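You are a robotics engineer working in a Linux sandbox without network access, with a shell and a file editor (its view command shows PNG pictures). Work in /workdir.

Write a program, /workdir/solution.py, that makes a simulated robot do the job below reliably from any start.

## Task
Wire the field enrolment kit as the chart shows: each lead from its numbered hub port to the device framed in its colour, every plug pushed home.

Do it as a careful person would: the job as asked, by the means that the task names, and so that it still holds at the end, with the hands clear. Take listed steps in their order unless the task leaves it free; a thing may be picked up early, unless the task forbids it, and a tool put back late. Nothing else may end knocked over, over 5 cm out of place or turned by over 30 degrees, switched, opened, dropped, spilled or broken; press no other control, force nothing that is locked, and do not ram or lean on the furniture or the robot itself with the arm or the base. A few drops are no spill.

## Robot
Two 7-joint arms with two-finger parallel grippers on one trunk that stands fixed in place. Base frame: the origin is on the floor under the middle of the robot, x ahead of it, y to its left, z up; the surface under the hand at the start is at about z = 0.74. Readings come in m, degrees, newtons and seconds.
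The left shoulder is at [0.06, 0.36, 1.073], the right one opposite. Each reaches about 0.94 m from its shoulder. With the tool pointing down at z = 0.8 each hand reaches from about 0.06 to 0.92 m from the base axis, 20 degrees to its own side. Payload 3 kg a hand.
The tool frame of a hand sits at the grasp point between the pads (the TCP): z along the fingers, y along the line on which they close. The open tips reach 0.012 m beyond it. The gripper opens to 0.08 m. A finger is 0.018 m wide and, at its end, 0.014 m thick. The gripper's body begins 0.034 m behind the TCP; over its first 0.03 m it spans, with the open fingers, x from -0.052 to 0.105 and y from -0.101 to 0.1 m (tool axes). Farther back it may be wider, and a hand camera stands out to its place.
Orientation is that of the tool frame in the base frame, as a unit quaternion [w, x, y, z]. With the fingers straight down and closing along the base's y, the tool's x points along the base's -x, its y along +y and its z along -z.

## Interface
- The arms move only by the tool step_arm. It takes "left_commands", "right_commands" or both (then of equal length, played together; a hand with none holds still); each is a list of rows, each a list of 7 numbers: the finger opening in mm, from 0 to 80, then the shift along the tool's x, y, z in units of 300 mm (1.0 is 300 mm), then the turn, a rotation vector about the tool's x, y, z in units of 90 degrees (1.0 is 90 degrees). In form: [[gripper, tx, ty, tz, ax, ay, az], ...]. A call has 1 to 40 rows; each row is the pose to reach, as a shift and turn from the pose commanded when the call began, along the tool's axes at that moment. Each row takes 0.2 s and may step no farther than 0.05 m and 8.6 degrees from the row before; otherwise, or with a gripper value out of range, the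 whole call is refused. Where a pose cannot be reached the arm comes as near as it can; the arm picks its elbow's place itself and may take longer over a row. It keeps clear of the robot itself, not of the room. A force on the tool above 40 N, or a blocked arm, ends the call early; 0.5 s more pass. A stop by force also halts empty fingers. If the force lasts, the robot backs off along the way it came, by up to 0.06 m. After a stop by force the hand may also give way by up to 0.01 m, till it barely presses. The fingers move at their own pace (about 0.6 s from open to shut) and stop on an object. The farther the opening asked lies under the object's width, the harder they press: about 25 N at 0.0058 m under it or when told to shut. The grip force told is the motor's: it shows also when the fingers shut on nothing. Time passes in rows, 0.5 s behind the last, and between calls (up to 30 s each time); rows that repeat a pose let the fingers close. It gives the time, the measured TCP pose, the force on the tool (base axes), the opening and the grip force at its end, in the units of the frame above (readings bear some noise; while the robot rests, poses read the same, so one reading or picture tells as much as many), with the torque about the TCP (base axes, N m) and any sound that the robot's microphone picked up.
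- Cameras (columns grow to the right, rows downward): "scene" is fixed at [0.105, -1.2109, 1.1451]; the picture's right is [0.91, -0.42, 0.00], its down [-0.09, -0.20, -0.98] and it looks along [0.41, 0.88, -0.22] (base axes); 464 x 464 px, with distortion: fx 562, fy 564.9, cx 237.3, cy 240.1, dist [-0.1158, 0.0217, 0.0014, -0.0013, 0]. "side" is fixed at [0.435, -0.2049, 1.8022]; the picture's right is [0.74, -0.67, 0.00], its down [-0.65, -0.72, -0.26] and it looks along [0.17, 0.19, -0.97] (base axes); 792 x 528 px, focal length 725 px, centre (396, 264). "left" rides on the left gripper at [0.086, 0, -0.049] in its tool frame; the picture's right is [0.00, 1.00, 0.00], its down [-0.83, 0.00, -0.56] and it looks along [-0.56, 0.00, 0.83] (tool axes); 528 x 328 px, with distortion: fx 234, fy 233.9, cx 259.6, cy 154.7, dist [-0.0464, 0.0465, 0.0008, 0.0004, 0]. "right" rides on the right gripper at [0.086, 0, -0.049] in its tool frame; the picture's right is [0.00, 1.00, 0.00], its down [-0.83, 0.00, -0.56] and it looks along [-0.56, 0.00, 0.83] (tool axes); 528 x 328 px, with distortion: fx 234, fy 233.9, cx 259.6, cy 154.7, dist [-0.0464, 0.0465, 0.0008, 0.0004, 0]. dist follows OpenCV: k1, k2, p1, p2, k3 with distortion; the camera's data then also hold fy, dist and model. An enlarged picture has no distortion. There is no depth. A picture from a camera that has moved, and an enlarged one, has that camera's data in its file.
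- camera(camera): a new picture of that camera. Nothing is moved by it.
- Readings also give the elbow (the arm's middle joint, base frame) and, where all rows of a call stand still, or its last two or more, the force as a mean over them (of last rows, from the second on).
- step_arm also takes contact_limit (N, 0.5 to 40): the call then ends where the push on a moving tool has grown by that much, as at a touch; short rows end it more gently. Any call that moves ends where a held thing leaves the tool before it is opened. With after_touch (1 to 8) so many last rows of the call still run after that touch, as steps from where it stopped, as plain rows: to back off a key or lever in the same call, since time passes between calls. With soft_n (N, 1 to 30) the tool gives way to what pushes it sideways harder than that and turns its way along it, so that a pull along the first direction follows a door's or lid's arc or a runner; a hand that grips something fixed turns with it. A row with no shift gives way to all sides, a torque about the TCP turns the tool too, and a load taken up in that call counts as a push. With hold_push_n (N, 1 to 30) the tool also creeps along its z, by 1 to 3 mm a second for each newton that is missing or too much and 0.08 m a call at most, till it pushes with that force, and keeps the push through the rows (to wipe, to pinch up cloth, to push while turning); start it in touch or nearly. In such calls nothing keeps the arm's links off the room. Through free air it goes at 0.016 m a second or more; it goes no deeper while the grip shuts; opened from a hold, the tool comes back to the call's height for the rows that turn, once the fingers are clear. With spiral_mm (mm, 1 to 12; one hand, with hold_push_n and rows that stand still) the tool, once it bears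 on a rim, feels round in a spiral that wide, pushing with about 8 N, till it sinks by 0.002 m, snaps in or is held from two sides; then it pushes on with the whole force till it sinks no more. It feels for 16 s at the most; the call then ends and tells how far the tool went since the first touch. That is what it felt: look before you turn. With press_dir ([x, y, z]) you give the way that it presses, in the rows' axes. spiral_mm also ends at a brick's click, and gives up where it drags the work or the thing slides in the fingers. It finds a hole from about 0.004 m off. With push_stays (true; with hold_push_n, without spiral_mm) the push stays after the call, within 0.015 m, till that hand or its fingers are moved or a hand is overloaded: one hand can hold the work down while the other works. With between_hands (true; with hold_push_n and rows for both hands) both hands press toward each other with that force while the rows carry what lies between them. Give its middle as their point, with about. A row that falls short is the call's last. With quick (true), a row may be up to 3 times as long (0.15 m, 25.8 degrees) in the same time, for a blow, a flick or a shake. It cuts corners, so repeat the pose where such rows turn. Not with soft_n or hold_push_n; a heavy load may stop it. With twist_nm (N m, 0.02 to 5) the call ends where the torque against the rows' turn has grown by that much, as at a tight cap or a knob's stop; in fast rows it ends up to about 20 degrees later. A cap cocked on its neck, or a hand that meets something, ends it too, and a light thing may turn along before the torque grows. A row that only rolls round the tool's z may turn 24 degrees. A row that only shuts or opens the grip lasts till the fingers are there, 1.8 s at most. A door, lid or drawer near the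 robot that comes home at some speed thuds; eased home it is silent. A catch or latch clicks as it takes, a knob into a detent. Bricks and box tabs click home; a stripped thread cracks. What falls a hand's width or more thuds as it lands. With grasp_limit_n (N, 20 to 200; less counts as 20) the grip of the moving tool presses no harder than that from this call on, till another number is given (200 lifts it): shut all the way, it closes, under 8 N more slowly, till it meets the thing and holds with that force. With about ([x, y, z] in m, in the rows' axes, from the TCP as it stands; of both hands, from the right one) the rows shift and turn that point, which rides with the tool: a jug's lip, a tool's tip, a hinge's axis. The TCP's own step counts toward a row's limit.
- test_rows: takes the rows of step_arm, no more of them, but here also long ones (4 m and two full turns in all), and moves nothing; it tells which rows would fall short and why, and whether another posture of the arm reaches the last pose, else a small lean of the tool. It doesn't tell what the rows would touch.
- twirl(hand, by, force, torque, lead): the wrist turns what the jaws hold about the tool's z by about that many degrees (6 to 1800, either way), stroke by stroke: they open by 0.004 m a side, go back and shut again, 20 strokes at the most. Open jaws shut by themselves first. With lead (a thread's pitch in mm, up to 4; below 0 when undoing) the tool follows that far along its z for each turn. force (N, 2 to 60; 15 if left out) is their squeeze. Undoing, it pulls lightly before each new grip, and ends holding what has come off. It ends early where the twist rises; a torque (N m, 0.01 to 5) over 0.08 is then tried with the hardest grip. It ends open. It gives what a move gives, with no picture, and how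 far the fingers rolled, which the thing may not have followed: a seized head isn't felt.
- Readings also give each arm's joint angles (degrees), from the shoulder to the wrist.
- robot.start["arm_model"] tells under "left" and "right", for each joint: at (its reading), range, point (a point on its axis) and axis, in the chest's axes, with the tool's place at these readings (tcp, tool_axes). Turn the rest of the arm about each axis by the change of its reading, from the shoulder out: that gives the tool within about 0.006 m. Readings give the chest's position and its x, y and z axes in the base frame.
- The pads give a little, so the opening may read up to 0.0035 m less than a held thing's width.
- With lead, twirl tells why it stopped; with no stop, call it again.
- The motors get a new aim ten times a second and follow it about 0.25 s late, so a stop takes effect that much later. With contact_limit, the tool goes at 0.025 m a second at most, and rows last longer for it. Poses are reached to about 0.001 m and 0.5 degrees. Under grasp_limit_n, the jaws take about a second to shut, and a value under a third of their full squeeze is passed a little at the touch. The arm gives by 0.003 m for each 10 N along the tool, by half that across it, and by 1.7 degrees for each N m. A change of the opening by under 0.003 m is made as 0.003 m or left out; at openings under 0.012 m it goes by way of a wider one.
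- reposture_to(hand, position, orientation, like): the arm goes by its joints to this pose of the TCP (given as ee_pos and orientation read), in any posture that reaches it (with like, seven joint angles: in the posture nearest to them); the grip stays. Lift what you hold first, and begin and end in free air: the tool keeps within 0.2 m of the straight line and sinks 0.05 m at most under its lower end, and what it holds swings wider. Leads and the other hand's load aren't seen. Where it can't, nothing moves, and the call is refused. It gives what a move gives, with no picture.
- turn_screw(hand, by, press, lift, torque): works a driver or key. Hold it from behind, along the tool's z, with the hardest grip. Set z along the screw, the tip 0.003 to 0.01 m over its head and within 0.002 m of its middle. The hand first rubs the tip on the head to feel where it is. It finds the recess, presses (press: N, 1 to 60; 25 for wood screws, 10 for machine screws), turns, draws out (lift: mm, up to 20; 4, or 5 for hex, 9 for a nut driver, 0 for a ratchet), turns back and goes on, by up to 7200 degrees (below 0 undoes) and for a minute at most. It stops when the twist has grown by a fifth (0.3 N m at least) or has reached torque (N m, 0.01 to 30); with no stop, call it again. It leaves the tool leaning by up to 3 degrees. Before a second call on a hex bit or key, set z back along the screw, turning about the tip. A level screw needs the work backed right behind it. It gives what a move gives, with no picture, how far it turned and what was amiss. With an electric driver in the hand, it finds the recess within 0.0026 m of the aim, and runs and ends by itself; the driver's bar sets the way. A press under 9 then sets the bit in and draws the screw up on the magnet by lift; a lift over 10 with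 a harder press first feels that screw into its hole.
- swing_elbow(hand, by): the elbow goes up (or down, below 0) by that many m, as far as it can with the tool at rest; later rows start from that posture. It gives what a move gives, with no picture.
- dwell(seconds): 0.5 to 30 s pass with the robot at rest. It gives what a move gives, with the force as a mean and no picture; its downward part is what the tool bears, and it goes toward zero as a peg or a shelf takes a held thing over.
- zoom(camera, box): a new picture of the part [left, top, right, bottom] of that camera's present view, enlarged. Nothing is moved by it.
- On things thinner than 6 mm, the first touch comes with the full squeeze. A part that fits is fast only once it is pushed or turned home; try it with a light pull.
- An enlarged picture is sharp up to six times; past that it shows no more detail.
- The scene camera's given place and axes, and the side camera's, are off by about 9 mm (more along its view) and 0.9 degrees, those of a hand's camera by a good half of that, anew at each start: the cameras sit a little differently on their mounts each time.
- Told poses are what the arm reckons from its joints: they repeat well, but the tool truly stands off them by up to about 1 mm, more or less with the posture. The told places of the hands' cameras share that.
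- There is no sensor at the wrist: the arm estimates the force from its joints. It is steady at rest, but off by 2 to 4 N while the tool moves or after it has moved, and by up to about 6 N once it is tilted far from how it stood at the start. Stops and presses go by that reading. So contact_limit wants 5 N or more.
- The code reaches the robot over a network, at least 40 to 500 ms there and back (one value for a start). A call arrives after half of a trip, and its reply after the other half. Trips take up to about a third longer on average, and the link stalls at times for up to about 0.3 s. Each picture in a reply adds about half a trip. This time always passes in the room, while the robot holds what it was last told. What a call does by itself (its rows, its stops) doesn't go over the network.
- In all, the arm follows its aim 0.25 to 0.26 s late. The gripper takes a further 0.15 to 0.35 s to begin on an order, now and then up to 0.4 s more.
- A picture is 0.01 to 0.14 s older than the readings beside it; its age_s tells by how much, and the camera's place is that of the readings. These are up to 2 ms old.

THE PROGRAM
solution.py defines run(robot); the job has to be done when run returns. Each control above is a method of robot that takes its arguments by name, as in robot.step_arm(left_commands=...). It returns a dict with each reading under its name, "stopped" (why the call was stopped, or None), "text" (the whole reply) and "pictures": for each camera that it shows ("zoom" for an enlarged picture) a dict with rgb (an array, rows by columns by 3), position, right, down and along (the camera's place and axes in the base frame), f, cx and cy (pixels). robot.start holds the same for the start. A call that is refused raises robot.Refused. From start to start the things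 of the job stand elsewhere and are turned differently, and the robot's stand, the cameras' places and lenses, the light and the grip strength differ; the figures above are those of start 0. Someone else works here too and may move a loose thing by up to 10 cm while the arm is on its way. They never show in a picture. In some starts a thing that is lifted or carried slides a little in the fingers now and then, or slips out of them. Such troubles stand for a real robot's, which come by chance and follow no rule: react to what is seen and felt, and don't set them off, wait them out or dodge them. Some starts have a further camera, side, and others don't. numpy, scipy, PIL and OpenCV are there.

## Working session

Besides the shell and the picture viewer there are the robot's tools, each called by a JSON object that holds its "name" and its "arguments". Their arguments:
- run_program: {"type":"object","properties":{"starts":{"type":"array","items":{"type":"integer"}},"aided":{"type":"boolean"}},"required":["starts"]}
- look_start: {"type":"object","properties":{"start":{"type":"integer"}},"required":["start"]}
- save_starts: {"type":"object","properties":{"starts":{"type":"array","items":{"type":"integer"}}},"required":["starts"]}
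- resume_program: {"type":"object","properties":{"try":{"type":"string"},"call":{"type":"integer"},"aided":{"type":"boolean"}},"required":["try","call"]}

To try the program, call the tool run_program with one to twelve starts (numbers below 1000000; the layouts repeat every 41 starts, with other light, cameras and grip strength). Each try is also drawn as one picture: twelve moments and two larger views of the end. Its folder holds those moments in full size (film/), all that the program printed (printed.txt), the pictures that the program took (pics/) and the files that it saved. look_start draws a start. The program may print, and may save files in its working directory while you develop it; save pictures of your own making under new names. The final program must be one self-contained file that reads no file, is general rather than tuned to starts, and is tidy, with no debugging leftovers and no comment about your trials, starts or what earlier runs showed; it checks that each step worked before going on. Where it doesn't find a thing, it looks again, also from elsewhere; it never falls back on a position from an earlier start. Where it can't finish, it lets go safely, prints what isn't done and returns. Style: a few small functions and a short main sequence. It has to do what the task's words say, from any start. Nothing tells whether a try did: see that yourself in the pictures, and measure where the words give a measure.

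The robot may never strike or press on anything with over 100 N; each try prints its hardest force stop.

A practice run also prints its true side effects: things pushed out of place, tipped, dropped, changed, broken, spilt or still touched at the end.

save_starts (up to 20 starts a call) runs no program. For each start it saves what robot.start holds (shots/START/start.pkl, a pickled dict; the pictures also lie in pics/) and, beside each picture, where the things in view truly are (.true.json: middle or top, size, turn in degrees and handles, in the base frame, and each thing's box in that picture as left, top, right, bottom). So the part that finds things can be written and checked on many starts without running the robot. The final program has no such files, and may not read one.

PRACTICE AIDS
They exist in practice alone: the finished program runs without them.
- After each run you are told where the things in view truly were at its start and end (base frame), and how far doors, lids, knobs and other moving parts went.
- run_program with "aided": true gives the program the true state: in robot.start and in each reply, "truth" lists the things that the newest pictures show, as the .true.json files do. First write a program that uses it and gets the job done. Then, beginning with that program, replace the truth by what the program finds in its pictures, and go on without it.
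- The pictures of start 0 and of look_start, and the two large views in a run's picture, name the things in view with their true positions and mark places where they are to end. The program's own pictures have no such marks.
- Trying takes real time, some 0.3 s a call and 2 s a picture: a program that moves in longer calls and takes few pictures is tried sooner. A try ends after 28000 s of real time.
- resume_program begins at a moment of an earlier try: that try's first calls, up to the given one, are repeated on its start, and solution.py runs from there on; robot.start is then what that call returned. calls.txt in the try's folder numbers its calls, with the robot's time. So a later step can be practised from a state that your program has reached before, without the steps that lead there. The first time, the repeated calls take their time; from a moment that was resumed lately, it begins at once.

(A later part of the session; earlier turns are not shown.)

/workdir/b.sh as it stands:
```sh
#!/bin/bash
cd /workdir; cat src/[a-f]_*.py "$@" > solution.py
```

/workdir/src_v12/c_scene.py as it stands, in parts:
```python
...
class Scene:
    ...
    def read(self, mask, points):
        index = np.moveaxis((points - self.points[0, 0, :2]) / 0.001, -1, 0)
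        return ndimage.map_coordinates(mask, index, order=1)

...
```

```bash
cd /workdir && ./b.sh && awk 'length>120{print FILENAME": "FNR": "length}' solution.py; python3 -m pyflakes solution.py 2>&1 | head; python3 - <<'E'
import ast,re
s=open('solution.py').read()
t=ast.parse(s)
names=[n.name for n in ast.walk(t) if isinstance(n,(ast.FunctionDef,ast.ClassDef))]
names+=[x.id for n in t.body if isinstance(n,ast.Assign) for x in n.targets if isinstance(x,ast.Name)]
for n in t.body:
    if isinstance(n,(ast.Import,ast.ImportFrom)):
        names+=[a.asname or a.name for a in n.names]
for n in names:
    if len(re.findall(r'\b'+n+r'\b',s))<2: print('unused',n)
print(len(s.splitlines()))
E
grep -n "print\|open(" solution.py; cat src/b_kit.py src/c_scene.py
```

```text
python3.13: No module named pyflakes
1307
1300:        print("The robot refused a call:", refusal)
1304:        print("Not done: the hub, its chart or the devices could not be made out; no lead is plugged in.")
1307:        print(f"Not done: the {colour} lead is not home in its {end} socket.")

# ---------------------------------------------------------------- finding the kit

def match_hub(view):
    """The best match (score, x, y) of the hub's white strip with its seven ports."""
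    strip = np.zeros((21, 150), np.float32)
    strip[4:17, 7:143] = 1
    for port in range(7):
        strip[9:12, 15 + 19 * port:21 + 19 * port] = 0
    ys, zs = np.arange(-0.9, 0.9, 0.002), PORT_Z + 0.002 * np.arange(-10, 11)
    matches = []
    for x in np.arange(0.35, 1.0, 0.003):
        face = np.ascontiguousarray(view.sample(mesh(x, ys, zs)).mean(2).T)
        whole = cv2.matchTemplate(face, strip, cv2.TM_CCOEFF_NORMED)[0]
        ports = cv2.matchTemplate(face[9:12, 9:-9], strip[9:12, 9:-9], cv2.TM_CCOEFF_NORMED)[0]
        scores = np.minimum(whole, ports)
        matches.append((scores.max(), x, ys[scores.argmax() + 75]))
    return max(matches)


def find_hub(robot, hands):
    """Set both hands' frames roughly on the hub, looking from other places if the first pictures miss it."""
    best = max(match_hub(View(robot.start["pictures"][hand.name], hand.frame, hand.mount)) for hand in hands)
    for x, y in ((0.35, 0.1), (0.5, 0.1), (0.35, 0.45), (0.5, 0.45)):
        for hand, other in (hands, hands[::-1]):
            if best[0] < 0.6:
                other.park()
                hand.move([x, y * hand.side, 0.3, 0, 5, 0], hold=1)
                best = max(best, match_hub(hand.look()))
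    for hand in hands:
        hand.set_frame([best[1], best[2], TABLE_Z, 0.0])
    return best[0] > 0.5


def see_ports(view):
    """The pixels of the hub's ports, as (port index, pixel) pairs: dark spots on the white strip."""
    pitch = 0.0004
    ys, zs = np.arange(-0.16, 0.16, pitch), PORT_Z + np.arange(-0.032, 0.032, pitch)
    face = cv2.GaussianBlur(view.sample(mesh(0.0, ys, zs)).mean(2), (0, 0), 0.8)
    strip = np.minimum(ndimage.grey_closing(face, (61, 1)), ndimage.grey_closing(face, (1, 33)))
    dark = (strip - face) / (strip + 5)
    labels, _ = ndimage.label(dark > 0.3)
    found = []
    for index, box in enumerate(ndimage.find_objects(labels), 1):
        spot = labels == index
        width, height = (pitch * (side.stop - side.start) for side in box)
        if (0.005 < width < 0.019 and 0.004 < height < 0.013 and spot[box].mean() > 0.68
                and strip[spot].mean() > 0.5 * np.percentile(face, 90)):
            weight = np.clip((dark - 0.15) / 0.25, 0, 1) * ndimage.binary_dilation(spot, iterations=3)
            y, z = np.array([ys[0], zs[0]]) + pitch * np.array(ndimage.center_of_mass(weight))
            port = np.abs(PORT_Y - y).argmin()
            if abs(PORT_Y[port] - y) < 0.016 and abs(z - PORT_Z) < 0.02:
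                found.append((port, view.project([0.0, y, z])))
    return found


def calibrate(hand):
    """Look at the hub from several sides and fit the kit's frame and the camera's mounting to its ports."""
    pictures, start = [], np.concatenate([hand.frame, hand.mount])
    spread = np.array([0.03, 0.03, 0.0005, 0.03, 0.006, 0.006, 0.006, 0.6, 0.6, 0.6])

    def misfit(state):
        errors = [View(picture, state[:4], state[4:]).project(mesh(0.0, PORT_Y, PORT_Z))[list(ports)] - pixels
                  for picture, ports, pixels in pictures]
        return np.concatenate([error.ravel() / 0.4 for error in errors] + [(state - start) / spread])

    for yaw, pitch, distance in ((0, 15, 0.31), (-35, 15, 0.22), (0, 3, 0.22), (0, 27, 0.21), (35, 15, 0.22),
                                 (20, 27, 0.28), (-20, 27, 0.28)):
        pose = aim([0.0, 0.0, PORT_Z + 0.01], yaw * hand.side, pitch, distance)
        if len(pictures) < 5 and hand.spare_reach(pose) > 0 and hand.move(pose, grip=80, hold=2):
            view = hand.look([100, 30, 420, 229])
            found = see_ports(view)
            if len(found) >= 4:
                pictures.append((view.picture, *zip(*found)))
                state = optimize.least_squares(misfit, start, loss="soft_l1", x_scale=spread).x
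                hand.mount = state[4:]
                hand.set_frame(state[:4])
    return len(pictures) >= 3


def chroma(rgb, table):
    """Colours against the table's: hue and strength as a complex number, and the brightness."""
    ratio = (rgb + 4) / (table + 4)
    light = ratio.mean(-1)
    red, green, blue = np.moveaxis(ratio, -1, 0)
    return ((red - blue) / 2 ** 0.5 + 1j * (2 * green - red - blue) / 6 ** 0.5) / light, light


def table_colour(view):
    colours = view.sample(mesh(np.arange(-0.3, -0.02, 0.005), np.arange(-0.5, 0.5, 0.005), 0.0)).reshape(-1, 3)
    return np.median(colours[colours[:, 0] > 1.25 * colours[:, 2]], 0)


def name_colours(tints):
    """Give each of these tints the name of a different lead; also returns the worst mismatch."""
    known = np.array([kind.tint for kind in KINDS.values()])
    mismatch = np.abs(np.asarray(tints)[:, None] - known)
    rows, columns = optimize.linear_sum_assignment(mismatch ** 2)
    return [list(KINDS)[column] for column in columns], mismatch[rows, columns].max(initial=0)


def see_chart(view):
    """The colours of the chart's bars from the first line down, or None."""
    ys, zs = np.arange(-0.17, 0.17, 0.001), np.arange(0.30, 0.06, -0.001)
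    sheet = view.sample(mesh(0.075, ys, zs) + np.outer(zs, [0.45, 0, 0]))
    paper = np.median(sheet.reshape(-1, 3), 0)
    bars = ndimage.binary_opening(np.abs(chroma(sheet, paper)[0]) > 0.25, np.ones((80, 4)))
    labels, count = ndimage.label(bars.sum(0) > 80)
    if count != len(KINDS) - 1:
        return None
    lines = np.array(ndimage.center_of_mass(bars.sum(0), labels, range(1, count + 1)))[:, 0]
    across = np.flatnonzero(bars.sum(1) > 0.5 * bars.sum(1).max())
    spacing = np.median(np.diff(lines))
    if np.diff(lines).max() > 1.5 * spacing:
        white = lines[np.diff(lines).argmax()] + spacing
    else:
        numbers = sheet[across[-1] + 3:across[-1] + 25].mean((0, 2))
        white = min(lines[0] - spacing, lines[-1] + spacing, key=lambda line: np.interp(line, range(len(zs)), numbers))
    lines = np.clip(np.sort([*lines, white]), 0, len(zs) - 1).astype(int)
    colours = np.median(sheet[across[10:-10]][:, lines], 0)
    names, mismatch = name_colours(chroma(colours, paper * [1.2, 1.0, 0.82])[0])
    return names if mismatch < 0.45 else None


def read_chart(hand):
    for yaw, pitch, distance in ((0, 35, 0.36), (-15, 30, 0.40), (15, 40, 0.40)):
        hand.move(aim([0.13, 0.0, 0.17], yaw, pitch, distance), hold=1)
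        names = see_chart(hand.look())
        if names:
            return names
    return None


def see_frames(view, side):
    """The coloured frames on the devices at one side of the hub, as (score, y, tint)."""
    pitch = 0.0005
    ys, zs = side * np.arange(0.15, 0.50, pitch), PORT_Z + np.arange(-0.024, 0.024, pitch)
    face = cv2.GaussianBlur(view.sample(mesh(0.0, ys, zs)), (0, 0), 1.0)
    shade, contrasts, colours = np.log(face + 20), [], []
    for axis, offset, size in ((0, 35, (4, 44, 1)), (1, 25, (64, 4, 1))):
        line = ndimage.uniform_filter(shade, size)
        ridge = [line - np.roll(line, step, axis) for step in (-6, 6)]
        ridge = np.where(ridge[0] * ridge[1] > 0, (ridge[0] + ridge[1]) / 2, 0)
        contrasts += [np.roll(ridge, step, axis) for step in (-offset, offset)]
        colours += [np.roll(ndimage.uniform_filter(face, size), step, axis) for step in (-offset, offset)]
    mean = np.mean(contrasts, 0)
    strength = np.linalg.norm(mean, axis=-1)
    score = np.min(np.sum(contrasts * mean, -1), 0) / (strength + 1e-6)
    score[:, :28] = score[:, -28:] = 0
    frames = []
    for i, j in np.argwhere((score == ndimage.maximum_filter(score, (101, 101))) & (score > 0.09)):
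        weight = np.maximum(strength[i - 4:i + 5, j - 4:j + 5] - 0.7 * strength[i, j], 0)
        if weight.shape == (9, 9):
            tint = chroma(np.median([colour[i, j] for colour in colours], 0), table_colour(view))[0]
            frames.append((score[i, j], ys[i] + side * pitch * (ndimage.center_of_mass(weight)[0] - 4), tint))
    return frames


def nearest_hand(hands, pose):
    """The hand that reaches this pose best; the others make way."""
    hand = max(hands, key=lambda each: each.spare_reach(pose))
    return take_turn(hands, hand)


def take_turn(hands, hand):
    for other in hands:
        if other is not hand:
            other.park()
    return hand


def find_devices(hands):
    """The y of each colour's device socket, or None."""
    frames = []
    for yaw, pitch, distance in ((0, 18, 0.23), (0, 28, 0.28), (15, 22, 0.26)):
        for side in (1, -1):
            pose = aim([0.0, 0.31 * side, 0.05], yaw * side, pitch, distance)
            hand = nearest_hand(hands, pose)
            hand.move(pose, hold=2)
            frames += see_frames(hand.look([80, 5, 440, 229]), side)
        found = {}
        for _, y, tint in sorted(frames, key=lambda frame: -frame[0]):
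            if len(found) < len(KINDS) and all(abs(y - known) > 0.06 for known in found):
                found[y] = tint
        names, mismatch = name_colours(list(found.values()))
        if len(found) == len(KINDS) and mismatch < 0.5:
            return dict(zip(names, found))
    return None

# ---------------------------------------------------------------- seeing the leads

def nearest_colour(tint, centre):
    """The index in KINDS of the vivid colour that lies in the same direction from this centre as a tint, or -1."""
    turns = np.stack([np.abs(np.angle((tint - centre) * np.conj(kind.tint - centre))) if name != "white"
                      else np.full(tint.shape, np.inf) for name, kind in KINDS.items()])
    return np.where(turns.min(0) < 0.6, turns.argmin(0), -1)


def lead_masks(top, table):
    """For each colour, how surely (0 to 1) each pixel of a top view shows that lead."""
    tint, light = chroma(top, table)
    white, strength = KINDS["white"].tint, np.abs(tint)
    bare = ((strength < 0.16) & (light > 0.3)).astype(np.float32)[..., None]
    share = cv2.blur(bare, (51, 51))
    faint, bright = chroma(top, (cv2.blur(top * bare, (51, 51)) + 0.02 * table) / (share[..., None] + 0.02))
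    # A thin cord's tint is mixed with the table's, and that of a plug's glossy top with white.
    plain = np.where(light > 0.15, nearest_colour(tint, 0), -1)
    vivid = (strength > 0.17) | ((faint.real > 0.05) & (faint.imag < -0.02) & (bright > 0.95))
    glossy = np.where((light > 0.3) & vivid & (np.abs(tint - white) > 0.2), nearest_colour(tint, white), -1)
    masks = {name: cv2.morphologyEx(np.uint8(glossy == index), cv2.MORPH_OPEN, np.ones((7, 7)))
             for index, name in enumerate(KINDS)}
    plain[np.any(list(masks.values()), 0)] = -1
    for index, (name, kind) in enumerate(KINDS.items()):
        masks[name] = np.maximum(masks[name], np.clip((strength / abs(kind.tint) - 0.4) / 0.3, 0, 1) * (plain == index))
    masks["white"] = (np.clip((-faint.real - 0.06) / 0.07, 0, 1) * np.clip((bright - 0.85) / 0.25, 0, 1)
                      * (strength < 0.48) * (np.abs(tint.imag) < 0.11) * (share > 0.2))
    return masks


def along(plug, forward, sideways):
    """Points (x, y) given ahead of and to the left of a plug's middle."""
    cos, sin = direction(plug.heading)
    return np.stack([plug.x + forward * cos - sideways * sin, plug.y + forward * sin + sideways * cos], -1)


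class Scene:
    """A map of the table in front of the kit, in millimetres: a mask for each lead, and the loose plugs."""

    def __init__(self, xs=(-0.34, -0.002), ys=(-0.61, 0.61)):
        self.points = mesh(np.arange(*xs, 0.001), np.arange(*ys, 0.001), 0.0055)
        self.masks = {name: np.zeros(self.points.shape[:2], np.float32) for name in KINDS}
        self.seen_from = np.full(self.points.shape[:2], np.inf)
        self.plugs = []

    def read(self, mask, points):
        index = np.moveaxis((points - self.points[0, 0, :2]) / 0.001, -1, 0)
        return ndimage.map_coordinates(mask, index, order=1)

    def others(self, *colours):
        """The mask of all the leads but these."""
        return np.max([mask * (name not in colours) for name, mask in self.masks.items()], 0)

    def without(self, plug):
        rest = copy.copy(self)
        rest.plugs = [other for other in self.plugs if other != plug]
        return rest

    def add(self, view):
        top = view.sample(self.points)
        visible = ndimage.minimum_filter(top.sum(2), 5) > 0
        distance = np.where(visible, np.linalg.norm(self.points - view.origin, axis=-1), np.inf)
        closer, self.seen_from = distance < self.seen_from, np.minimum(distance, self.seen_from)
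        for name, mask in lead_masks(top, table_colour(view)).items():
            mask = (mask * visible).astype(np.float32)
            self.masks[name][closer] = mask[closer]
            self.plugs += self.find_plugs(name, mask, view)
        kept = []
        for plug in sorted(self.plugs, key=lambda each: -each.score):
            if all(np.hypot(plug.x - other.x, plug.y - other.y) > (0.024 if plug.colour == other.colour else 0.008)
                   for other in kept):
                kept.append(plug)
        self.plugs = kept
        return self

    def find_plugs(self, colour, mask, view):
        bulk = cv2.GaussianBlur(mask, (0, 0), 4.0)
        peaks = np.argwhere((bulk == cv2.dilate(bulk, np.ones((21, 21)))) & (bulk > 0.55))
        peaks = sorted(peaks, key=lambda peak: -bulk[tuple(peak)])[:8]
        kind = KINDS[colour]
        plugs = [self.fit_plug(colour, mask, view, *self.points[tuple(peak)][:2], *section)
                 for peak in peaks for section in ((kind.width, kind.height), (kind.height, kind.width))]
        return [plug for plug in plugs if plug.score > 0.6 and margin(plug.x, plug.y) > 0]

    def fit_plug(self, colour, mask, view, x, y, width, height):
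        """Fit the outline of a plug's body, with the cord leaving it at the back, to a lead's mask."""
        slant = (np.array([x, y]) - view.origin[:2]) / view.origin[2]
        smear, unit, heading = slant * (height / 2 - 0.001), np.linspace(-1, 1, 5), 0.0
        for reach, swing, count in ((0.009, 180, 37), (0.003, 12, 9), (0.001, 3, 7)):
            shifts = np.linspace(-reach, reach, 7)
            trials = mesh(x + shifts, y + shifts, heading + np.linspace(-swing, swing, count)).reshape(-1, 3)
            plugs = Plug(colour, *trials.T[..., None], 0)
            cos, sin = direction(plugs.heading)
            long = HALF_BODY + np.abs(smear[0] * cos + smear[1] * sin)
            wide = width / 2 + np.abs(smear[1] * cos - smear[0] * sin)

            def mean(forward, sideways):
                return self.read(mask, along(plugs, forward, sideways)).mean(1)

            def edges(gap):
                ends = np.array([-0.36, 0.36]) * width
                return (mean(0.011 * unit, wide + gap) + mean(0.011 * unit, -wide - gap)
                        + 0.4 * mean(long + gap, ends) + mean(-long - gap, ends)) / 3.4

            boot = mean(-long - 0.004 + 0.002 * unit, 0.0) - mean(long + 0.004 + 0.002 * unit, 0.0)
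            cord = mean(-0.030 + 0.008 * unit, 0.0) - mean(0.034 + 0.006 * unit, 0.0)
            scores = (0.55 * edges(-0.0015) + 0.25 * mean(0.012 * unit, 0.0) - 0.6 * edges(0.002)
                      + 0.05 * boot + 0.14 * cord + 0.01 * np.sign(y) * sin[:, 0])
            farther = mean(-0.052, np.linspace(-0.015, 0.015, 11)) - mean(0.052, np.linspace(-0.015, 0.015, 11))
            best = np.argmax(scores + 0.3 * farther)
            x, y, heading = trials[best]
        return Plug(colour, *([x, y] - slant * (height / 2 - self.points[0, 0, 2])), wrap(heading), scores[best])

    def overhang(self, colour):
        """Stand-ins for a plug that hangs over the table's edge: the place where its cord leaves the table, if any."""
        seen = self.points[self.masks[colour] > 0.5][:, :2]
        seen = seen[margin(*seen.T) > 0]
        rim = seen[margin(*seen.T) < 0.008]
        if len(rim) < 20:
            return []
        place = rim[np.argsort(rim.sum(1))[len(rim) // 2]]
        outward = place - seen[np.linalg.norm(seen - place, axis=1) < 0.05].mean(0)
        return [Plug(colour, *place, bearing(outward), UNSEEN)]

    def beside(self, colour, other):
        """The length over which two leads run side by side."""
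        return 0.001 * (cv2.dilate(self.masks[colour], np.ones((9, 9))) * self.masks[other] > 0.3).any(0).sum()

    def trace(self, plug, length=0.16):
        """Points every 4 mm along the cord behind a plug."""
        points, heading = [along(plug, -0.024, 0.0)], plug.heading + 180
        across = np.linspace(-0.006, 0.006, 13)
        while len(points) * 0.004 < length:
            ahead = Plug(plug.colour, *points[-1], heading, 0)
            weight = self.read(self.masks[plug.colour], along(ahead, 0.004, across))
            offset = weight @ across / (weight.sum() + 0.5)
            points.append(along(ahead, 0.004, offset))
            heading += 0.3 * np.degrees(offset / 0.004)
        return np.array(points)

    def lies_on(self, upper, lower):
        """Whether a plug, or the cord close behind it, lies across the end of another lead."""
        first, second = (np.vstack([along(plug, np.arange(-0.02, 0.022, 0.004), 0.0), self.trace(plug, 0.12)])
                         for plug in (upper, lower))
        gaps = np.linalg.norm(first[:, None] - second, axis=-1)
        i, j = np.unravel_index(gaps.argmin(), gaps.shape)
        meeting = (first[[i]] + second[[j]]) / 2
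        shown = [self.read(self.masks[plug.colour], meeting)[0] for plug in (upper, lower)]
        return gaps[i, j] < 0.004 and shown[0] > shown[1]


def sees_plug_in(view, colour, y):
    """Whether a plug of this colour stands out from the socket at y."""
    kind = KINDS[colour]
    top = mesh(np.linspace(-0.027, -0.009, 10), y + np.linspace(-0.3, 0.3, 5) * kind.width, PORT_Z + kind.height / 2)
    tint, light = chroma(view.sample(top), table_colour(view))
    alike = (np.abs(tint - kind.tint) < 0.33) & (light > (0.9 if colour == "white" else 0.42))
    return np.sum(alike.mean(1) > 0.7) >= 4


def see_gap(view, colour, y):
    """How far the front edge of the plug in the socket at y stands from the kit's face."""
    kind, xs = KINDS[colour], np.arange(-0.016, 0.003, 0.0001)
    top = view.sample(mesh(xs, y + np.linspace(-0.2, 0.2, 5) * kind.width, PORT_Z + kind.height / 2)).mean(1)
    unlike = np.linalg.norm(top - np.median(top[:40], 0), axis=1)
    return -xs[np.argmax(unlike[12:] - unlike[:-12]) + 6]


def edge_contrast(view, points, step):
    """How sharply (0 to 1) the colour changes across these points, in the direction of the step."""
    sides = np.array([view.sample(points + step), view.sample(points - step)])
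    change = np.log((sides[0] + 12) / (sides[1] + 12)) * (sides.sum(-1, keepdims=True) > 0).all(0)
    size = np.linalg.norm(change - 0.6 * change.mean(-1, keepdims=True), axis=-1)
    return np.minimum(size / 0.25, 0.85) + 0.15 * size / (size + 0.3)


def see_held(view, pivot, middle, kind):
    """By how much a held plug sits higher (m) and tips its nose up (degrees) about a pivot than it should."""
    view.rgb = cv2.GaussianBlur(view.rgb, (0, 0), 1.2)
    trials = mesh(np.arange(-0.007, 0.007, 0.00025), [-0.0012, 0.0, 0.0012], np.arange(-24, 60)).reshape(-1, 3)
    lift, aside, tilt = trials.T
    (cos, sin), offset = direction(tilt), middle - pivot

    def line(forward, up):
        x, z = offset[0] + forward, offset[2] + up
        points = pivot + np.stack([x * cos - z * sin, aside, x * sin + z * cos + lift], -1)
        return points[:, None] + mesh(0.0, kind.width * np.array([-0.38, -0.31, 0.31, 0.38]), 0.0)

    def hues(points):
        shades = np.log(12 + view.sample(points))
        return shades - shades.mean(-1, keepdims=True)

    # The plug shows from the lower edge of its back to the far edge of its top, unless the top is turned away.
    slope = np.radians(tilt) + np.arctan2(view.origin[2] - pivot[2], pivot[0] - view.origin[0])
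    back, high, step = 0.0008 - HALF_BODY, kind.height / 2 - 0.0003, np.array([0, 0, 0.0005])
    hidden = slope < 0.03
    far, top = np.where(hidden, back, -back), high - 0.001 * hidden
    edges = edge_contrast(view, line(far, high), step) + edge_contrast(view, line(back, -high), step)
    inside = hues(np.hstack([line(far, high - 0.001), line((far + back) / 2, top), line(back, top), line(back, 0),
                             line(back, 0.001 - high)]))
    mottle = np.linalg.norm(inside.std(1), axis=-1)
    own, above = inside.mean(1), hues(line(far, high + 0.0012)).mean(1)
    spill = (slope < 0.1) * np.clip((own * above).sum(1) / ((own * own).sum(1) + 0.1) - 0.15, 0, 0.4)
    best = np.argmax(edges.mean(1) - 2 * mottle - 2 * spill - 0.05 * hidden - 0.007 * np.abs(tilt) - 25 * np.abs(lift))
    return lift[best], tilt[best]
```

{"name": "run_program", "arguments": {"starts": [838,847,859,853,857,827,831,820,821,822,823,824]}}

```text
start 838: the program ran to its end; ended at 1566 s after 699 calls; force stops 0; side effects: none; picture: runs/050_start838/film.png
truly, at the start (base frame, m): red lead middle [0.498, -0.038, 0.743]; red plug middle [0.505, 0.234, 0.746], turned -1.0 degrees; red plug middle [0.491, -0.311, 0.746], turned 179.0 degrees; green lead middle [0.4, -0.037, 0.743]; green plug middle [0.392, 0.235, 0.745], turned 2.0 degrees; green plug middle [0.408, -0.31, 0.745], turned -178.0 degrees; orange lead middle [0.599, 0.127, 0.743]; orange plug middle [0.631, 0.398, 0.745], turned -6.0 degrees; orange plug middle [0.569, -0.144, 0.745], turned 174.0 degrees; yellow lead middle [0.52, 0.044, 0.743]; yellow plug middle [0.515, 0.317, 0.745], turned 1.0 degrees; yellow plug middle [0.524, -0.228, 0.745], turned -179.0 degrees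; white lead middle [0.622, 0.136, 0.743]; white plug middle [0.584, 0.405, 0.745], turned 2.0 degrees; white plug middle [0.652, -0.134, 0.745], turned -173.0 degrees; blue lead middle [0.591, 0.065, 0.746]
truly, at the end (base frame, m): red lead middle [0.537, 0.29, 0.757]; red plug middle [0.67, 0.41, 0.78], turned -90.0 degrees; red plug middle [0.669, 0.164, 0.78], turned -90.0 degrees; green lead middle [0.542, 0.187, 0.759]; green plug middle [0.67, 0.328, 0.78], turned -90.0 degrees; green plug middle [0.669, 0.05, 0.78], turned -90.0 degrees; orange lead middle [0.554, 0.237, 0.756]; orange plug middle [0.669, 0.247, 0.779], turned -90.0 degrees; orange plug middle [0.669, 0.125, 0.779], turned -90.0 degrees; yellow lead middle [0.557, -0.094, 0.757]; yellow plug middle [0.669, 0.012, 0.78], turned -90.0 degrees; yellow plug middle [0.669, -0.147, 0.78], turned -90.0 degrees; white lead middle [0.555, -0.079, 0.755]; white plug middle [0.669, 0.088, 0.78], turned -90.0 degrees; white plug middle [0.669, -0.227, 0.78], turned -90.0 degrees; blue lead middle [0.538, -0.184, 0.755]

start 847: the program ran to its end; ended at 1285 s after 584 calls; force stops 0; side effects: none; picture: runs/050_start847/film.png
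truly, at the start (base frame, m): red lead middle [0.549, 0.05, 0.743]; red plug middle [0.549, 0.323, 0.746], turned 0.0 degrees; red plug middle [0.549, -0.223, 0.746], turned 180.0 degrees; green lead middle [0.504, 0.154, 0.743]; green plug middle [0.522, 0.426, 0.745], turned -4.0 degrees; green plug middle [0.487, -0.118, 0.745], turned 176.0 degrees; orange lead middle [0.648, 0.129, 0.743]; orange plug middle [0.693, 0.397, 0.745], turned -4.0 degrees; orange plug middle [0.605, -0.14, 0.745], turned 168.0 degrees; yellow lead middle [0.671, 0.106, 0.747]; yellow plug middle [0.626, 0.373, 0.746], turned 3.0 degrees; yellow plug middle [0.716, -0.161, 0.745], turned -177.0 degrees; white lead middle [0.691, 0.007, 0.743]; white plug middle [0.664, 0.273, 0.747], turned 20.0 degrees; white plug middle [0.705, -0.262, 0.745], turned -175.0 degrees; blue lead middle [0.621, -0.038, 0.743]
truly, at the end (base frame, m): red lead middle [0.587, 0.287, 0.757]; red plug middle [0.719, 0.41, 0.78], turned -90.0 degrees; red plug middle [0.72, 0.164, 0.78], turned -90.0 degrees; green lead middle [0.592, 0.186, 0.759]; green plug middle [0.719, 0.328, 0.779], turned -90.0 degrees; green plug middle [0.719, 0.05, 0.78], turned -90.0 degrees; orange lead middle [0.597, 0.225, 0.758]; orange plug middle [0.719, 0.247, 0.78], turned -90.0 degrees; orange plug middle [0.719, 0.126, 0.78], turned -90.0 degrees; yellow lead middle [0.605, -0.113, 0.756]; yellow plug middle [0.719, 0.012, 0.779], turned -89.0 degrees; yellow plug middle [0.719, -0.147, 0.78], turned -89.0 degrees; white lead middle [0.599, -0.071, 0.757]; white plug middle [0.719, 0.088, 0.78], turned -90.0 degrees; white plug middle [0.719, -0.227, 0.78], turned -90.0 degrees; blue lead middle [0.606, -0.206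, 0.774]

start 859: the program ran to its end; ended at 1384 s after 597 calls; force stops 0; side effects: none; picture: runs/050_start859/film.png
truly, at the start (base frame, m): red lead middle [0.467, -0.049, 0.743]; red plug middle [0.492, 0.222, 0.746], turned -4.0 degrees; red plug middle [0.451, -0.321, 0.746], turned 175.0 degrees; green lead middle [0.392, 0.019, 0.743]; green plug middle [0.385, 0.291, 0.745], turned 1.0 degrees; green plug middle [0.398, -0.253, 0.745], turned -179.0 degrees; orange lead middle [0.563, 0.05, 0.743]; orange plug middle [0.562, 0.323, 0.745], turned 0.0 degrees; orange plug middle [0.563, -0.223, 0.745], turned 180.0 degrees; yellow lead middle [0.618, 0.147, 0.743]; yellow plug middle [0.577, 0.41, 0.745], turned -4.0 degrees; yellow plug middle [0.619, -0.112, 0.745], turned 156.0 degrees; white lead middle [0.669, 0.08, 0.743]; white plug middle [0.652, 0.351, 0.745], turned 1.0 degrees; white plug middle [0.664, -0.192, 0.745], turned 171.0 degrees; blue lead middle [0.596, 0.05, 0.744]
truly, at the end (base frame, m): red lead middle [0.538, 0.289, 0.757]; red plug middle [0.67, 0.41, 0.78], turned -90.0 degrees; red plug middle [0.67, 0.164, 0.78], turned -90.0 degrees; green lead middle [0.542, 0.186, 0.76]; green plug middle [0.669, 0.328, 0.781], turned -90.0 degrees; green plug middle [0.669, 0.05, 0.78], turned -90.0 degrees; orange lead middle [0.549, 0.229, 0.757]; orange plug middle [0.669, 0.247, 0.78], turned -90.0 degrees; orange plug middle [0.669, 0.126, 0.78], turned -90.0 degrees; yellow lead middle [0.552, -0.103, 0.756]; yellow plug middle [0.669, 0.012, 0.78], turned -90.0 degrees; yellow plug middle [0.669, -0.147, 0.78], turned -90.0 degrees; white lead middle [0.549, -0.071, 0.76]; white plug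 middle [0.669, 0.088, 0.78], turned -90.0 degrees; white plug middle [0.669, -0.227, 0.78], turned -90.0 degrees; blue lead middle [0.541, -0.17, 0.756]

start 853: the program ran to its end; ended at 1709 s after 658 calls; force stops 0; side effects: none; picture: runs/050_start853/film.png
truly, at the start (base frame, m): red lead middle [0.652, -0.076, 0.743]; red plug middle [0.693, 0.194, 0.746], turned -9.0 degrees; red plug middle [0.61, -0.346, 0.746], turned 171.0 degrees; green lead middle [0.452, 0.087, 0.743]; green plug middle [0.451, 0.36, 0.745], turned 0.0 degrees; green plug middle [0.452, -0.185, 0.745], turned -180.0 degrees; orange lead middle [0.644, -0.103, 0.743]; orange plug middle [0.619, 0.168, 0.745], turned 5.0 degrees; orange plug middle [0.668, -0.374, 0.745], turned -175.0 degrees; yellow lead middle [0.592, 0.012, 0.743]; yellow plug middle [0.595, 0.284, 0.745], turned 0.0 degrees; yellow plug middle [0.59, -0.261, 0.745], turned 180.0 degrees; white lead middle [0.683, 0.088, 0.743]; white plug middle [0.66, 0.359, 0.745], turned 5.0 degrees; white plug middle [0.706, -0.184, 0.745], turned -175.0 degrees; blue lead middle [0.645, 0.0, 0.743]
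truly, at the end (base frame, m): red lead middle [0.59, 0.228, 0.758]; red plug middle [0.718, 0.36, 0.78], turned 42.0 degrees; red plug middle [0.72, 0.114, 0.78], turned -70.0 degrees; green lead middle [0.591, 0.137, 0.759]; green plug middle [0.72, 0.278, 0.78], turned -90.0 degrees; green plug middle [0.719, 0.0, 0.78], turned -91.0 degrees; orange lead middle [0.594, 0.181, 0.758]; orange plug middle [0.72, 0.197, 0.78], turned -90.0 degrees; orange plug middle [0.719, 0.076, 0.78], turned -90.0 degrees; yellow lead middle [0.592, -0.136, 0.757]; yellow plug middle [0.719, -0.038, 0.78], turned -90.0 degrees; yellow plug middle [0.719, -0.197, 0.78], turned -90.0 degrees; white lead middle [0.601, -0.131, 0.756]; white plug middle [0.719, 0.038, 0.78], turned -89.0 degrees; white plug middle [0.719, -0.277, 0.78], turned -90.0 degrees; blue lead middle [0.589, -0.234, 0.757]

start 857: the program ran to its end; ended at 1894 s after 838 calls; force stops 0; side effects: none; picture: runs/050_start857/film.png
truly, at the start (base frame, m): red lead middle [0.339, -0.122, 0.743]; red plug middle [0.358, 0.146, 0.746], turned -1.0 degrees; red plug middle [0.29, -0.386, 0.746], turned -180.0 degrees; green lead middle [0.31, -0.14, 0.744]; green plug middle [0.266, 0.129, 0.745], turned 10.0 degrees; green plug middle [0.355, -0.408, 0.745], turned -166.0 degrees; orange lead middle [0.469, 0.041, 0.743]; orange plug middle [0.428, 0.31, 0.745], turned 8.0 degrees; orange plug middle [0.512, -0.228, 0.745], turned -171.0 degrees; yellow lead middle [0.381, -0.05, 0.743]; yellow plug middle [0.381, 0.222, 0.745], turned 0.0 degrees; yellow plug middle [0.381, -0.323, 0.745], turned 180.0 degrees; white lead middle [0.459, -0.114, 0.743]; white plug middle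 [0.462, 0.158, 0.746], turned -2.0 degrees; white plug middle [0.451, -0.386, 0.745], turned 177.0 degrees; blue lead middle [0.415, 0.024, 0.743]
truly, at the end (base frame, m): red lead middle [0.388, 0.186, 0.759]; red plug middle [0.519, 0.31, 0.781], turned -90.0 degrees; red plug middle [0.52, 0.064, 0.78], turned -90.0 degrees; green lead middle [0.392, 0.087, 0.758]; green plug middle [0.519, 0.228, 0.78], turned -90.0 degrees; green plug middle [0.519, -0.05, 0.78], turned -90.0 degrees; orange lead middle [0.403, 0.14, 0.756]; orange plug middle [0.52, 0.147, 0.78], turned -90.0 degrees; orange plug middle [0.519, 0.026, 0.78], turned -89.0 degrees; yellow lead middle [0.381, -0.16, 0.757]; yellow plug middle [0.519, -0.088, 0.78], turned -91.0 degrees; yellow plug middle [0.519, -0.247, 0.78], turned -90.0 degrees; white lead middle [0.403, -0.175, 0.755]; white plug middle [0.519, -0.012, 0.78], turned -90.0 degrees; white plug middle [0.519, -0.327, 0.78], turned -90.0 degrees; blue lead middle [0.39, -0.286, 0.757]

start 827: the program ran to its end; ended at 1693 s after 693 calls; force stops 0; side effects: none; picture: runs/050_start827/film.png
truly, at the start (base frame, m): red lead middle [0.534, 0.007, 0.743]; red plug middle [0.512, 0.279, 0.746], turned 5.0 degrees; red plug middle [0.556, -0.265, 0.746], turned -175.0 degrees; green lead middle [0.423, 0.185, 0.743]; green plug middle [0.457, 0.446, 0.745], turned 5.0 degrees; green plug middle [0.406, -0.068, 0.745], turned -152.0 degrees; orange lead middle [0.58, 0.112, 0.743]; orange plug middle [0.59, 0.384, 0.745], turned -2.0 degrees; orange plug middle [0.567, -0.16, 0.745], turned 178.0 degrees; yellow lead middle [0.609, 0.165, 0.748]; yellow plug middle [0.65, 0.429, 0.745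], turned 4.0 degrees; yellow plug middle [0.523, -0.091, 0.746], turned 164.0 degrees; white lead middle [0.617, 0.176, 0.743]; white plug middle [0.599, 0.448, 0.745], turned 3.0 degrees; white plug middle [0.635, -0.095, 0.745], turned -176.0 degrees; blue lead middle [0.653, 0.0, 0.743]
truly, at the end (base frame, m): red lead middle [0.537, 0.337, 0.757]; red plug middle [0.67, 0.46, 0.779], turned -90.0 degrees; red plug middle [0.67, 0.214, 0.78], turned -90.0 degrees; green lead middle [0.542, 0.236, 0.759]; green plug middle [0.67, 0.378, 0.78], turned -90.0 degrees; green plug middle [0.669, 0.1, 0.78], turned -90.0 degrees; orange lead middle [0.545, 0.27, 0.757]; orange plug middle [0.67, 0.297, 0.78], turned -90.0 degrees; orange plug middle [0.67, 0.176, 0.78], turned -90.0 degrees; yellow lead middle [0.565, -0.074, 0.76]; yellow plug middle [0.669, 0.062, 0.78], turned -90.0 degrees; yellow plug middle [0.669, -0.097, 0.78], turned -90.0 degrees; white lead middle [0.555, -0.038, 0.758]; white plug middle [0.669, 0.138, 0.78], turned -90.0 degrees; white plug middle [0.669, -0.177, 0.78], turned -90.0 degrees; blue lead middle [0.547, -0.147, 0.755]

start 831: the program ran to its end; ended at 1362 s after 667 calls; force stops 1, the hardest at 40 N; side effects: none; picture: runs/050_start831/film.png
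truly, at the start (base frame, m): red lead middle [0.42, 0.404, 0.743]; red plug middle [0.397, 0.676, 0.746], turned 5.0 degrees; red plug middle [0.444, 0.132, 0.746], turned -175.0 degrees; green lead middle [0.307, 0.486, 0.743]; green plug middle [0.31, 0.758, 0.745], turned 3.0 degrees; green plug middle [0.297, 0.213, 0.745], turned 178.0 degrees; orange lead middle [0.565, 0.398, 0.743]; orange plug middle [0.562, 0.671, 0.745], turned 1.0 degrees; orange plug middle [0.568, 0.126, 0.745], turned -179.0 degrees; yellow lead middle [0.515, 0.573, 0.743]; yellow plug middle [0.471, 0.841, 0.745], turned 7.0 degrees; yellow plug middle [0.553, 0.304, 0.745], turned -173.0 degrees; white lead middle [0.494, 0.472, 0.745]; white plug middle [0.521, 0.742, 0.745], turned 1.0 degrees; white plug middle [0.463, 0.203, 0.745], turned 179.0 degrees; blue lead middle [0.494, 0.402, 0.743]
truly, at the end (base frame, m): red lead middle [0.438, 0.74, 0.757]; red plug middle [0.57, 0.86, 0.78], turned -90.0 degrees; red plug middle [0.57, 0.614, 0.779], turned -90.0 degrees; green lead middle [0.442, 0.637, 0.76]; green plug middle [0.569, 0.778, 0.78], turned -90.0 degrees; green plug middle [0.569, 0.5, 0.78], turned -90.0 degrees; orange lead middle [0.448, 0.678, 0.757]; orange plug middle [0.569, 0.697, 0.78], turned -91.0 degrees; orange plug middle [0.569, 0.576, 0.78], turned -90.0 degrees; yellow lead middle [0.45, 0.374, 0.76]; yellow plug middle [0.569, 0.463, 0.78], turned -91.0 degrees; yellow plug middle [0.569, 0.303, 0.78], turned -89.0 degrees; white lead middle [0.453, 0.371, 0.757]; white plug middle [0.569, 0.538, 0.78], turned -90.0 degrees; white plug middle [0.569, 0.223, 0.78], turned -90.0 degrees; blue lead middle [0.44, 0.275, 0.756]

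start 820: the program ran to its end; ended at 1420 s after 645 calls; force stops 0; side effects: none; picture: runs/050_start820/film.png
truly, at the start (base frame, m): red lead middle [0.596, -0.178, 0.743]; red plug middle [0.572, 0.092, 0.746], turned 15.0 degrees; red plug middle [0.607, -0.451, 0.746], turned -178.0 degrees; green lead middle [0.574, -0.031, 0.743]; green plug middle [0.613, 0.239, 0.745], turned -6.0 degrees; green plug middle [0.531, -0.299, 0.745], turned 178.0 degrees; orange lead middle [0.753, -0.018, 0.743]; orange plug middle [0.759, 0.254, 0.745], turned -2.0 degrees; orange plug middle [0.742, -0.291, 0.748], turned 175.0 degrees; yellow lead middle [0.693, -0.207, 0.743]; yellow plug middle [0.64, 0.058, 0.745], turned 9.0 degrees; yellow plug middle [0.738, -0.471, 0.745], turned 175.0 degrees; white lead middle [0.743, -0.09, 0.743]; white plug middle [0.735, 0.182, 0.745], turned 2.0 degrees; white plug middle [0.752, -0.363, 0.745], turned -179.0 degrees; blue lead middle [0.694, -0.1, 0.744]
truly, at the end (base frame, m): red lead middle [0.638, 0.132, 0.758]; red plug middle [0.769, 0.26, 0.78], turned -90.0 degrees; red plug middle [0.77, 0.014, 0.78], turned -90.0 degrees; green lead middle [0.641, 0.037, 0.758]; green plug middle [0.768, 0.177, 0.78], turned -90.0 degrees; green plug middle [0.769, -0.101, 0.78], turned -90.0 degrees; orange lead middle [0.641, 0.063, 0.756]; orange plug middle [0.769, 0.097, 0.78], turned -91.0 degrees; orange plug middle [0.769, -0.025, 0.78], turned -90.0 degrees; yellow lead middle [0.651, -0.259, 0.759]; yellow plug middle [0.769, -0.138, 0.78], turned -90.0 degrees; yellow plug middle [0.769, -0.298, 0.78], turned -90.0 degrees; white lead middle [0.653, -0.228, 0.756]; white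 plug middle [0.769, -0.062, 0.78], turned -90.0 degrees; white plug middle [0.769, -0.377, 0.78], turned -90.0 degrees; blue lead middle [0.64, -0.342, 0.757]

start 821: the program ran to its end; ended at 1243 s after 582 calls; force stops 0; side effects: none; picture: runs/050_start821/film.png
truly, at the start (base frame, m): red lead middle [0.589, -0.122, 0.743]; red plug middle [0.561, 0.149, 0.746], turned 5.0 degrees; red plug middle [0.6, -0.393, 0.746], turned 179.0 degrees; green lead middle [0.468, 0.025, 0.743]; green plug middle [0.465, 0.297, 0.745], turned 1.0 degrees; green plug middle [0.471, -0.248, 0.745], turned -179.0 degrees; orange lead middle [0.62, -0.071, 0.743]; orange plug middle [0.617, 0.201, 0.745], turned 2.0 degrees; orange plug middle [0.631, -0.343, 0.745], turned -172.0 degrees; yellow lead middle [0.575, -0.014, 0.743]; yellow plug middle [0.568, 0.257, 0.745], turned 4.0 degrees; yellow plug middle [0.578, -0.284, 0.745], turned -168.0 degrees; white lead middle [0.667, -0.046, 0.743]; white plug middle [0.661, 0.22, 0.745], turned -18.0 degrees; white plug middle [0.665, -0.314, 0.745], turned 172.0 degrees; blue lead middle [0.665, 0.054, 0.744]
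truly, at the end (base frame, m): red lead middle [0.587, 0.187, 0.757]; red plug middle [0.719, 0.31, 0.78], turned -90.0 degrees; red plug middle [0.72, 0.064, 0.78], turned -90.0 degrees; green lead middle [0.592, 0.086, 0.759]; green plug middle [0.72, 0.227, 0.78], turned -90.0 degrees; green plug middle [0.719, -0.05, 0.78], turned -90.0 degrees; orange lead middle [0.596, 0.124, 0.757]; orange plug middle [0.719, 0.147, 0.779], turned -90.0 degrees; orange plug middle [0.719, 0.026, 0.78], turned -90.0 degrees; yellow lead middle [0.603, -0.197, 0.757]; yellow plug middle [0.719, -0.088, 0.78], turned -90.0 degrees; yellow plug middle [0.719, -0.248, 0.78], turned -89.0 degrees; white lead middle [0.604, -0.175, 0.755]; white plug middle [0.719, -0.012, 0.78], turned -90.0 degrees; white plug middle [0.719, -0.327, 0.78], turned -90.0 degrees; blue lead middle [0.588, -0.286, 0.755]

start 822: the program ran to its end; ended at 1581 s after 665 calls; force stops 1, the hardest at 40 N; side effects: none; picture: runs/050_start822/film.png
truly, at the start (base frame, m): red lead middle [0.546, 0.111, 0.743]; red plug middle [0.58, 0.38, 0.746], turned -9.0 degrees; red plug middle [0.501, -0.155, 0.746], turned 180.0 degrees; green lead middle [0.416, 0.006, 0.743]; green plug middle [0.429, 0.277, 0.745], turned -2.0 degrees; green plug middle [0.414, -0.266, 0.745], turned 178.0 degrees; orange lead middle [0.656, -0.097, 0.743]; orange plug middle [0.657, 0.175, 0.745], turned 0.0 degrees; orange plug middle [0.656, -0.37, 0.745], turned 180.0 degrees; yellow lead middle [0.512, 0.042, 0.743]; yellow plug middle [0.506, 0.313, 0.745], turned 4.0 degrees; yellow plug middle [0.532, -0.228, 0.745], turned -179.0 degrees; white lead middle [0.642, -0.014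, 0.743]; white plug middle [0.644, 0.258, 0.745], turned -1.0 degrees; white plug middle [0.639, -0.287, 0.745], turned 179.0 degrees; blue lead middle [0.595, 0.0, 0.743]
truly, at the end (base frame, m): red lead middle [0.538, 0.239, 0.758]; red plug middle [0.67, 0.36, 0.78], turned -90.0 degrees; red plug middle [0.67, 0.114, 0.78], turned -90.0 degrees; green lead middle [0.542, 0.136, 0.759]; green plug middle [0.67, 0.277, 0.78], turned -90.0 degrees; green plug middle [0.669, 0.0, 0.779], turned -91.0 degrees; orange lead middle [0.548, 0.178, 0.756]; orange plug middle [0.669, 0.197, 0.779], turned -90.0 degrees; orange plug middle [0.669, 0.076, 0.78], turned -90.0 degrees; yellow lead middle [0.551, -0.147, 0.759]; yellow plug middle [0.669, -0.038, 0.78], turned -90.0 degrees; yellow plug middle [0.669, -0.198, 0.78], turned -90.0 degrees; white lead middle [0.549, -0.133, 0.756]; white plug middle [0.669, 0.037, 0.779], turned -88.0 degrees; white plug middle [0.669, -0.277, 0.78], turned -91.0 degrees; blue lead middle [0.549, -0.201, 0.757]

start 823: the program ran to its end; ended at 1488 s after 680 calls; force stops 0; side effects: none; picture: runs/050_start823/film.png
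truly, at the start (base frame, m): red lead middle [0.55, 0.051, 0.743]; red plug middle [0.549, 0.323, 0.746], turned -4.0 degrees; red plug middle [0.549, -0.222, 0.746], turned 180.0 degrees; green lead middle [0.461, 0.057, 0.743]; green plug middle [0.466, 0.33, 0.745], turned -1.0 degrees; green plug middle [0.457, -0.215, 0.745], turned 179.0 degrees; orange lead middle [0.638, -0.022, 0.743]; orange plug middle [0.623, 0.25, 0.745], turned 1.0 degrees; orange plug middle [0.662, -0.294, 0.745], turned -175.0 degrees; yellow lead middle [0.598, 0.078, 0.743]; yellow plug middle [0.611, 0.35, 0.745], turned -3.0 degrees; yellow plug middle [0.586, -0.194, 0.745], turned 177.0 degrees; white lead middle [0.672, 0.145, 0.743]; white plug middle [0.682, 0.418, 0.745], turned -2.0 degrees; white plug middle [0.663, -0.127, 0.745], turned 178.0 degrees; blue lead middle [0.72, 0.078, 0.743]
truly, at the end (base frame, m): red lead middle [0.587, 0.288, 0.757]; red plug middle [0.72, 0.41, 0.78], turned -90.0 degrees; red plug middle [0.719, 0.164, 0.78], turned -90.0 degrees; green lead middle [0.591, 0.187, 0.759]; green plug middle [0.72, 0.328, 0.78], turned -89.0 degrees; green plug middle [0.719, 0.05, 0.78], turned -91.0 degrees; orange lead middle [0.597, 0.228, 0.757]; orange plug middle [0.72, 0.247, 0.78], turned -90.0 degrees; orange plug middle [0.72, 0.126, 0.78], turned -90.0 degrees; yellow lead middle [0.596, -0.104, 0.758]; yellow plug middle [0.719, 0.012, 0.78], turned -90.0 degrees; yellow plug middle [0.719, -0.148, 0.78], turned -89.0 degrees; white lead middle [0.604, -0.081, 0.757]; white plug middle [0.719, 0.088, 0.78], turned -90.0 degrees; white plug middle [0.719, -0.227, 0.78], turned -90.0 degrees; blue lead middle [0.594, -0.181, 0.755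]

start 824: the program ran to its end; ended at 1450 s after 646 calls; force stops 1, the hardest at 42 N; side effects: none; picture: runs/050_start824/film.png
truly, at the start (base frame, m): red lead middle [0.601, 0.11, 0.743]; red plug middle [0.598, 0.383, 0.746], turned 1.0 degrees; red plug middle [0.604, -0.163, 0.746], turned -179.0 degrees; green lead middle [0.504, -0.016, 0.743]; green plug middle [0.501, 0.256, 0.745], turned 1.0 degrees; green plug middle [0.507, -0.289, 0.745], turned -179.0 degrees; orange lead middle [0.67, 0.01, 0.743]; orange plug middle [0.669, 0.283, 0.745], turned 0.0 degrees; orange plug middle [0.67, -0.262, 0.745], turned -180.0 degrees; yellow lead middle [0.626, 0.025, 0.743]; yellow plug middle [0.626, 0.298, 0.745], turned 0.0 degrees; yellow plug middle [0.627, -0.247, 0.745], turned -180.0 degrees; white lead middle [0.766, -0.087, 0.743]; white plug middle [0.758, 0.186, 0.745], turned 2.0 degrees; white plug middle [0.775, -0.359, 0.745], turned -178.0 degrees; blue lead middle [0.691, -0.076, 0.743]
truly, at the end (base frame, m): red lead middle [0.637, 0.242, 0.757]; red plug middle [0.77, 0.36, 0.78], turned -90.0 degrees; red plug middle [0.769, 0.114, 0.78], turned -90.0 degrees; green lead middle [0.642, 0.137, 0.759]; green plug middle [0.769, 0.278, 0.78], turned -90.0 degrees; green plug middle [0.769, 0.0, 0.78], turned -90.0 degrees; orange lead middle [0.653, 0.187, 0.756]; orange plug middle [0.769, 0.197, 0.779], turned -90.0 degrees; orange plug middle [0.769, 0.076, 0.78], turned -90.0 degrees; yellow lead middle [0.631, -0.113, 0.757]; yellow plug middle [0.769, -0.038, 0.78], turned -91.0 degrees; yellow plug middle [0.769, -0.197, 0.779], turned -90.0 degrees; white lead middle [0.649, -0.121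, 0.757]; white plug middle [0.769, 0.038, 0.78], turned -90.0 degrees; white plug middle [0.769, -0.277, 0.78], turned -90.0 degrees; blue lead middle [0.638, -0.241, 0.755]
```

```bash
cd /workdir && cp solution.py solution_v12.py && for d in runs/050_*; do echo "$d: $(cat $d/printed.txt | head -5)"; done; cat fin.py; python3 fin.py 050; ls v/fin_050*
```

```text
runs/050_start820: 
runs/050_start821: 
runs/050_start822: 
runs/050_start823: 
runs/050_start824: 
runs/050_start827: 
runs/050_start831: 
runs/050_start838: 
runs/050_start847: 
runs/050_start853: 
runs/050_start857: 
runs/050_start859: 
import sys,glob
from PIL import Image, ImageDraw
runs=sorted(glob.glob('runs/%s_*'%sys.argv[1]))
for part in range(0,len(runs),4):
    W,H=560,348
    M=Image.new('RGB',(3*W,4*H))
    for i,r in enumerate(runs[part:part+4]):
        z=sorted(glob.glob(r+'/pics/*_zoom.png'),key=lambda p:int(p.split('/')[-1].split('_')[0]))[-3:]
        for j,p in enumerate(z):
            im=Image.open(p).convert('RGB').rotate(180).resize((W,H),Image.LANCZOS)
            ImageDraw.Draw(im).text((4,H-14),r.split('/')[-1]+' '+p.split('/')[-1],fill=(0,0,0))
            M.paste(im,(j*W,i*H))
    M.save('v/fin_%s_%d.png'%(sys.argv[1],part//4))
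v/fin_050_0.png
v/fin_050_1.png
v/fin_050_2.png
```

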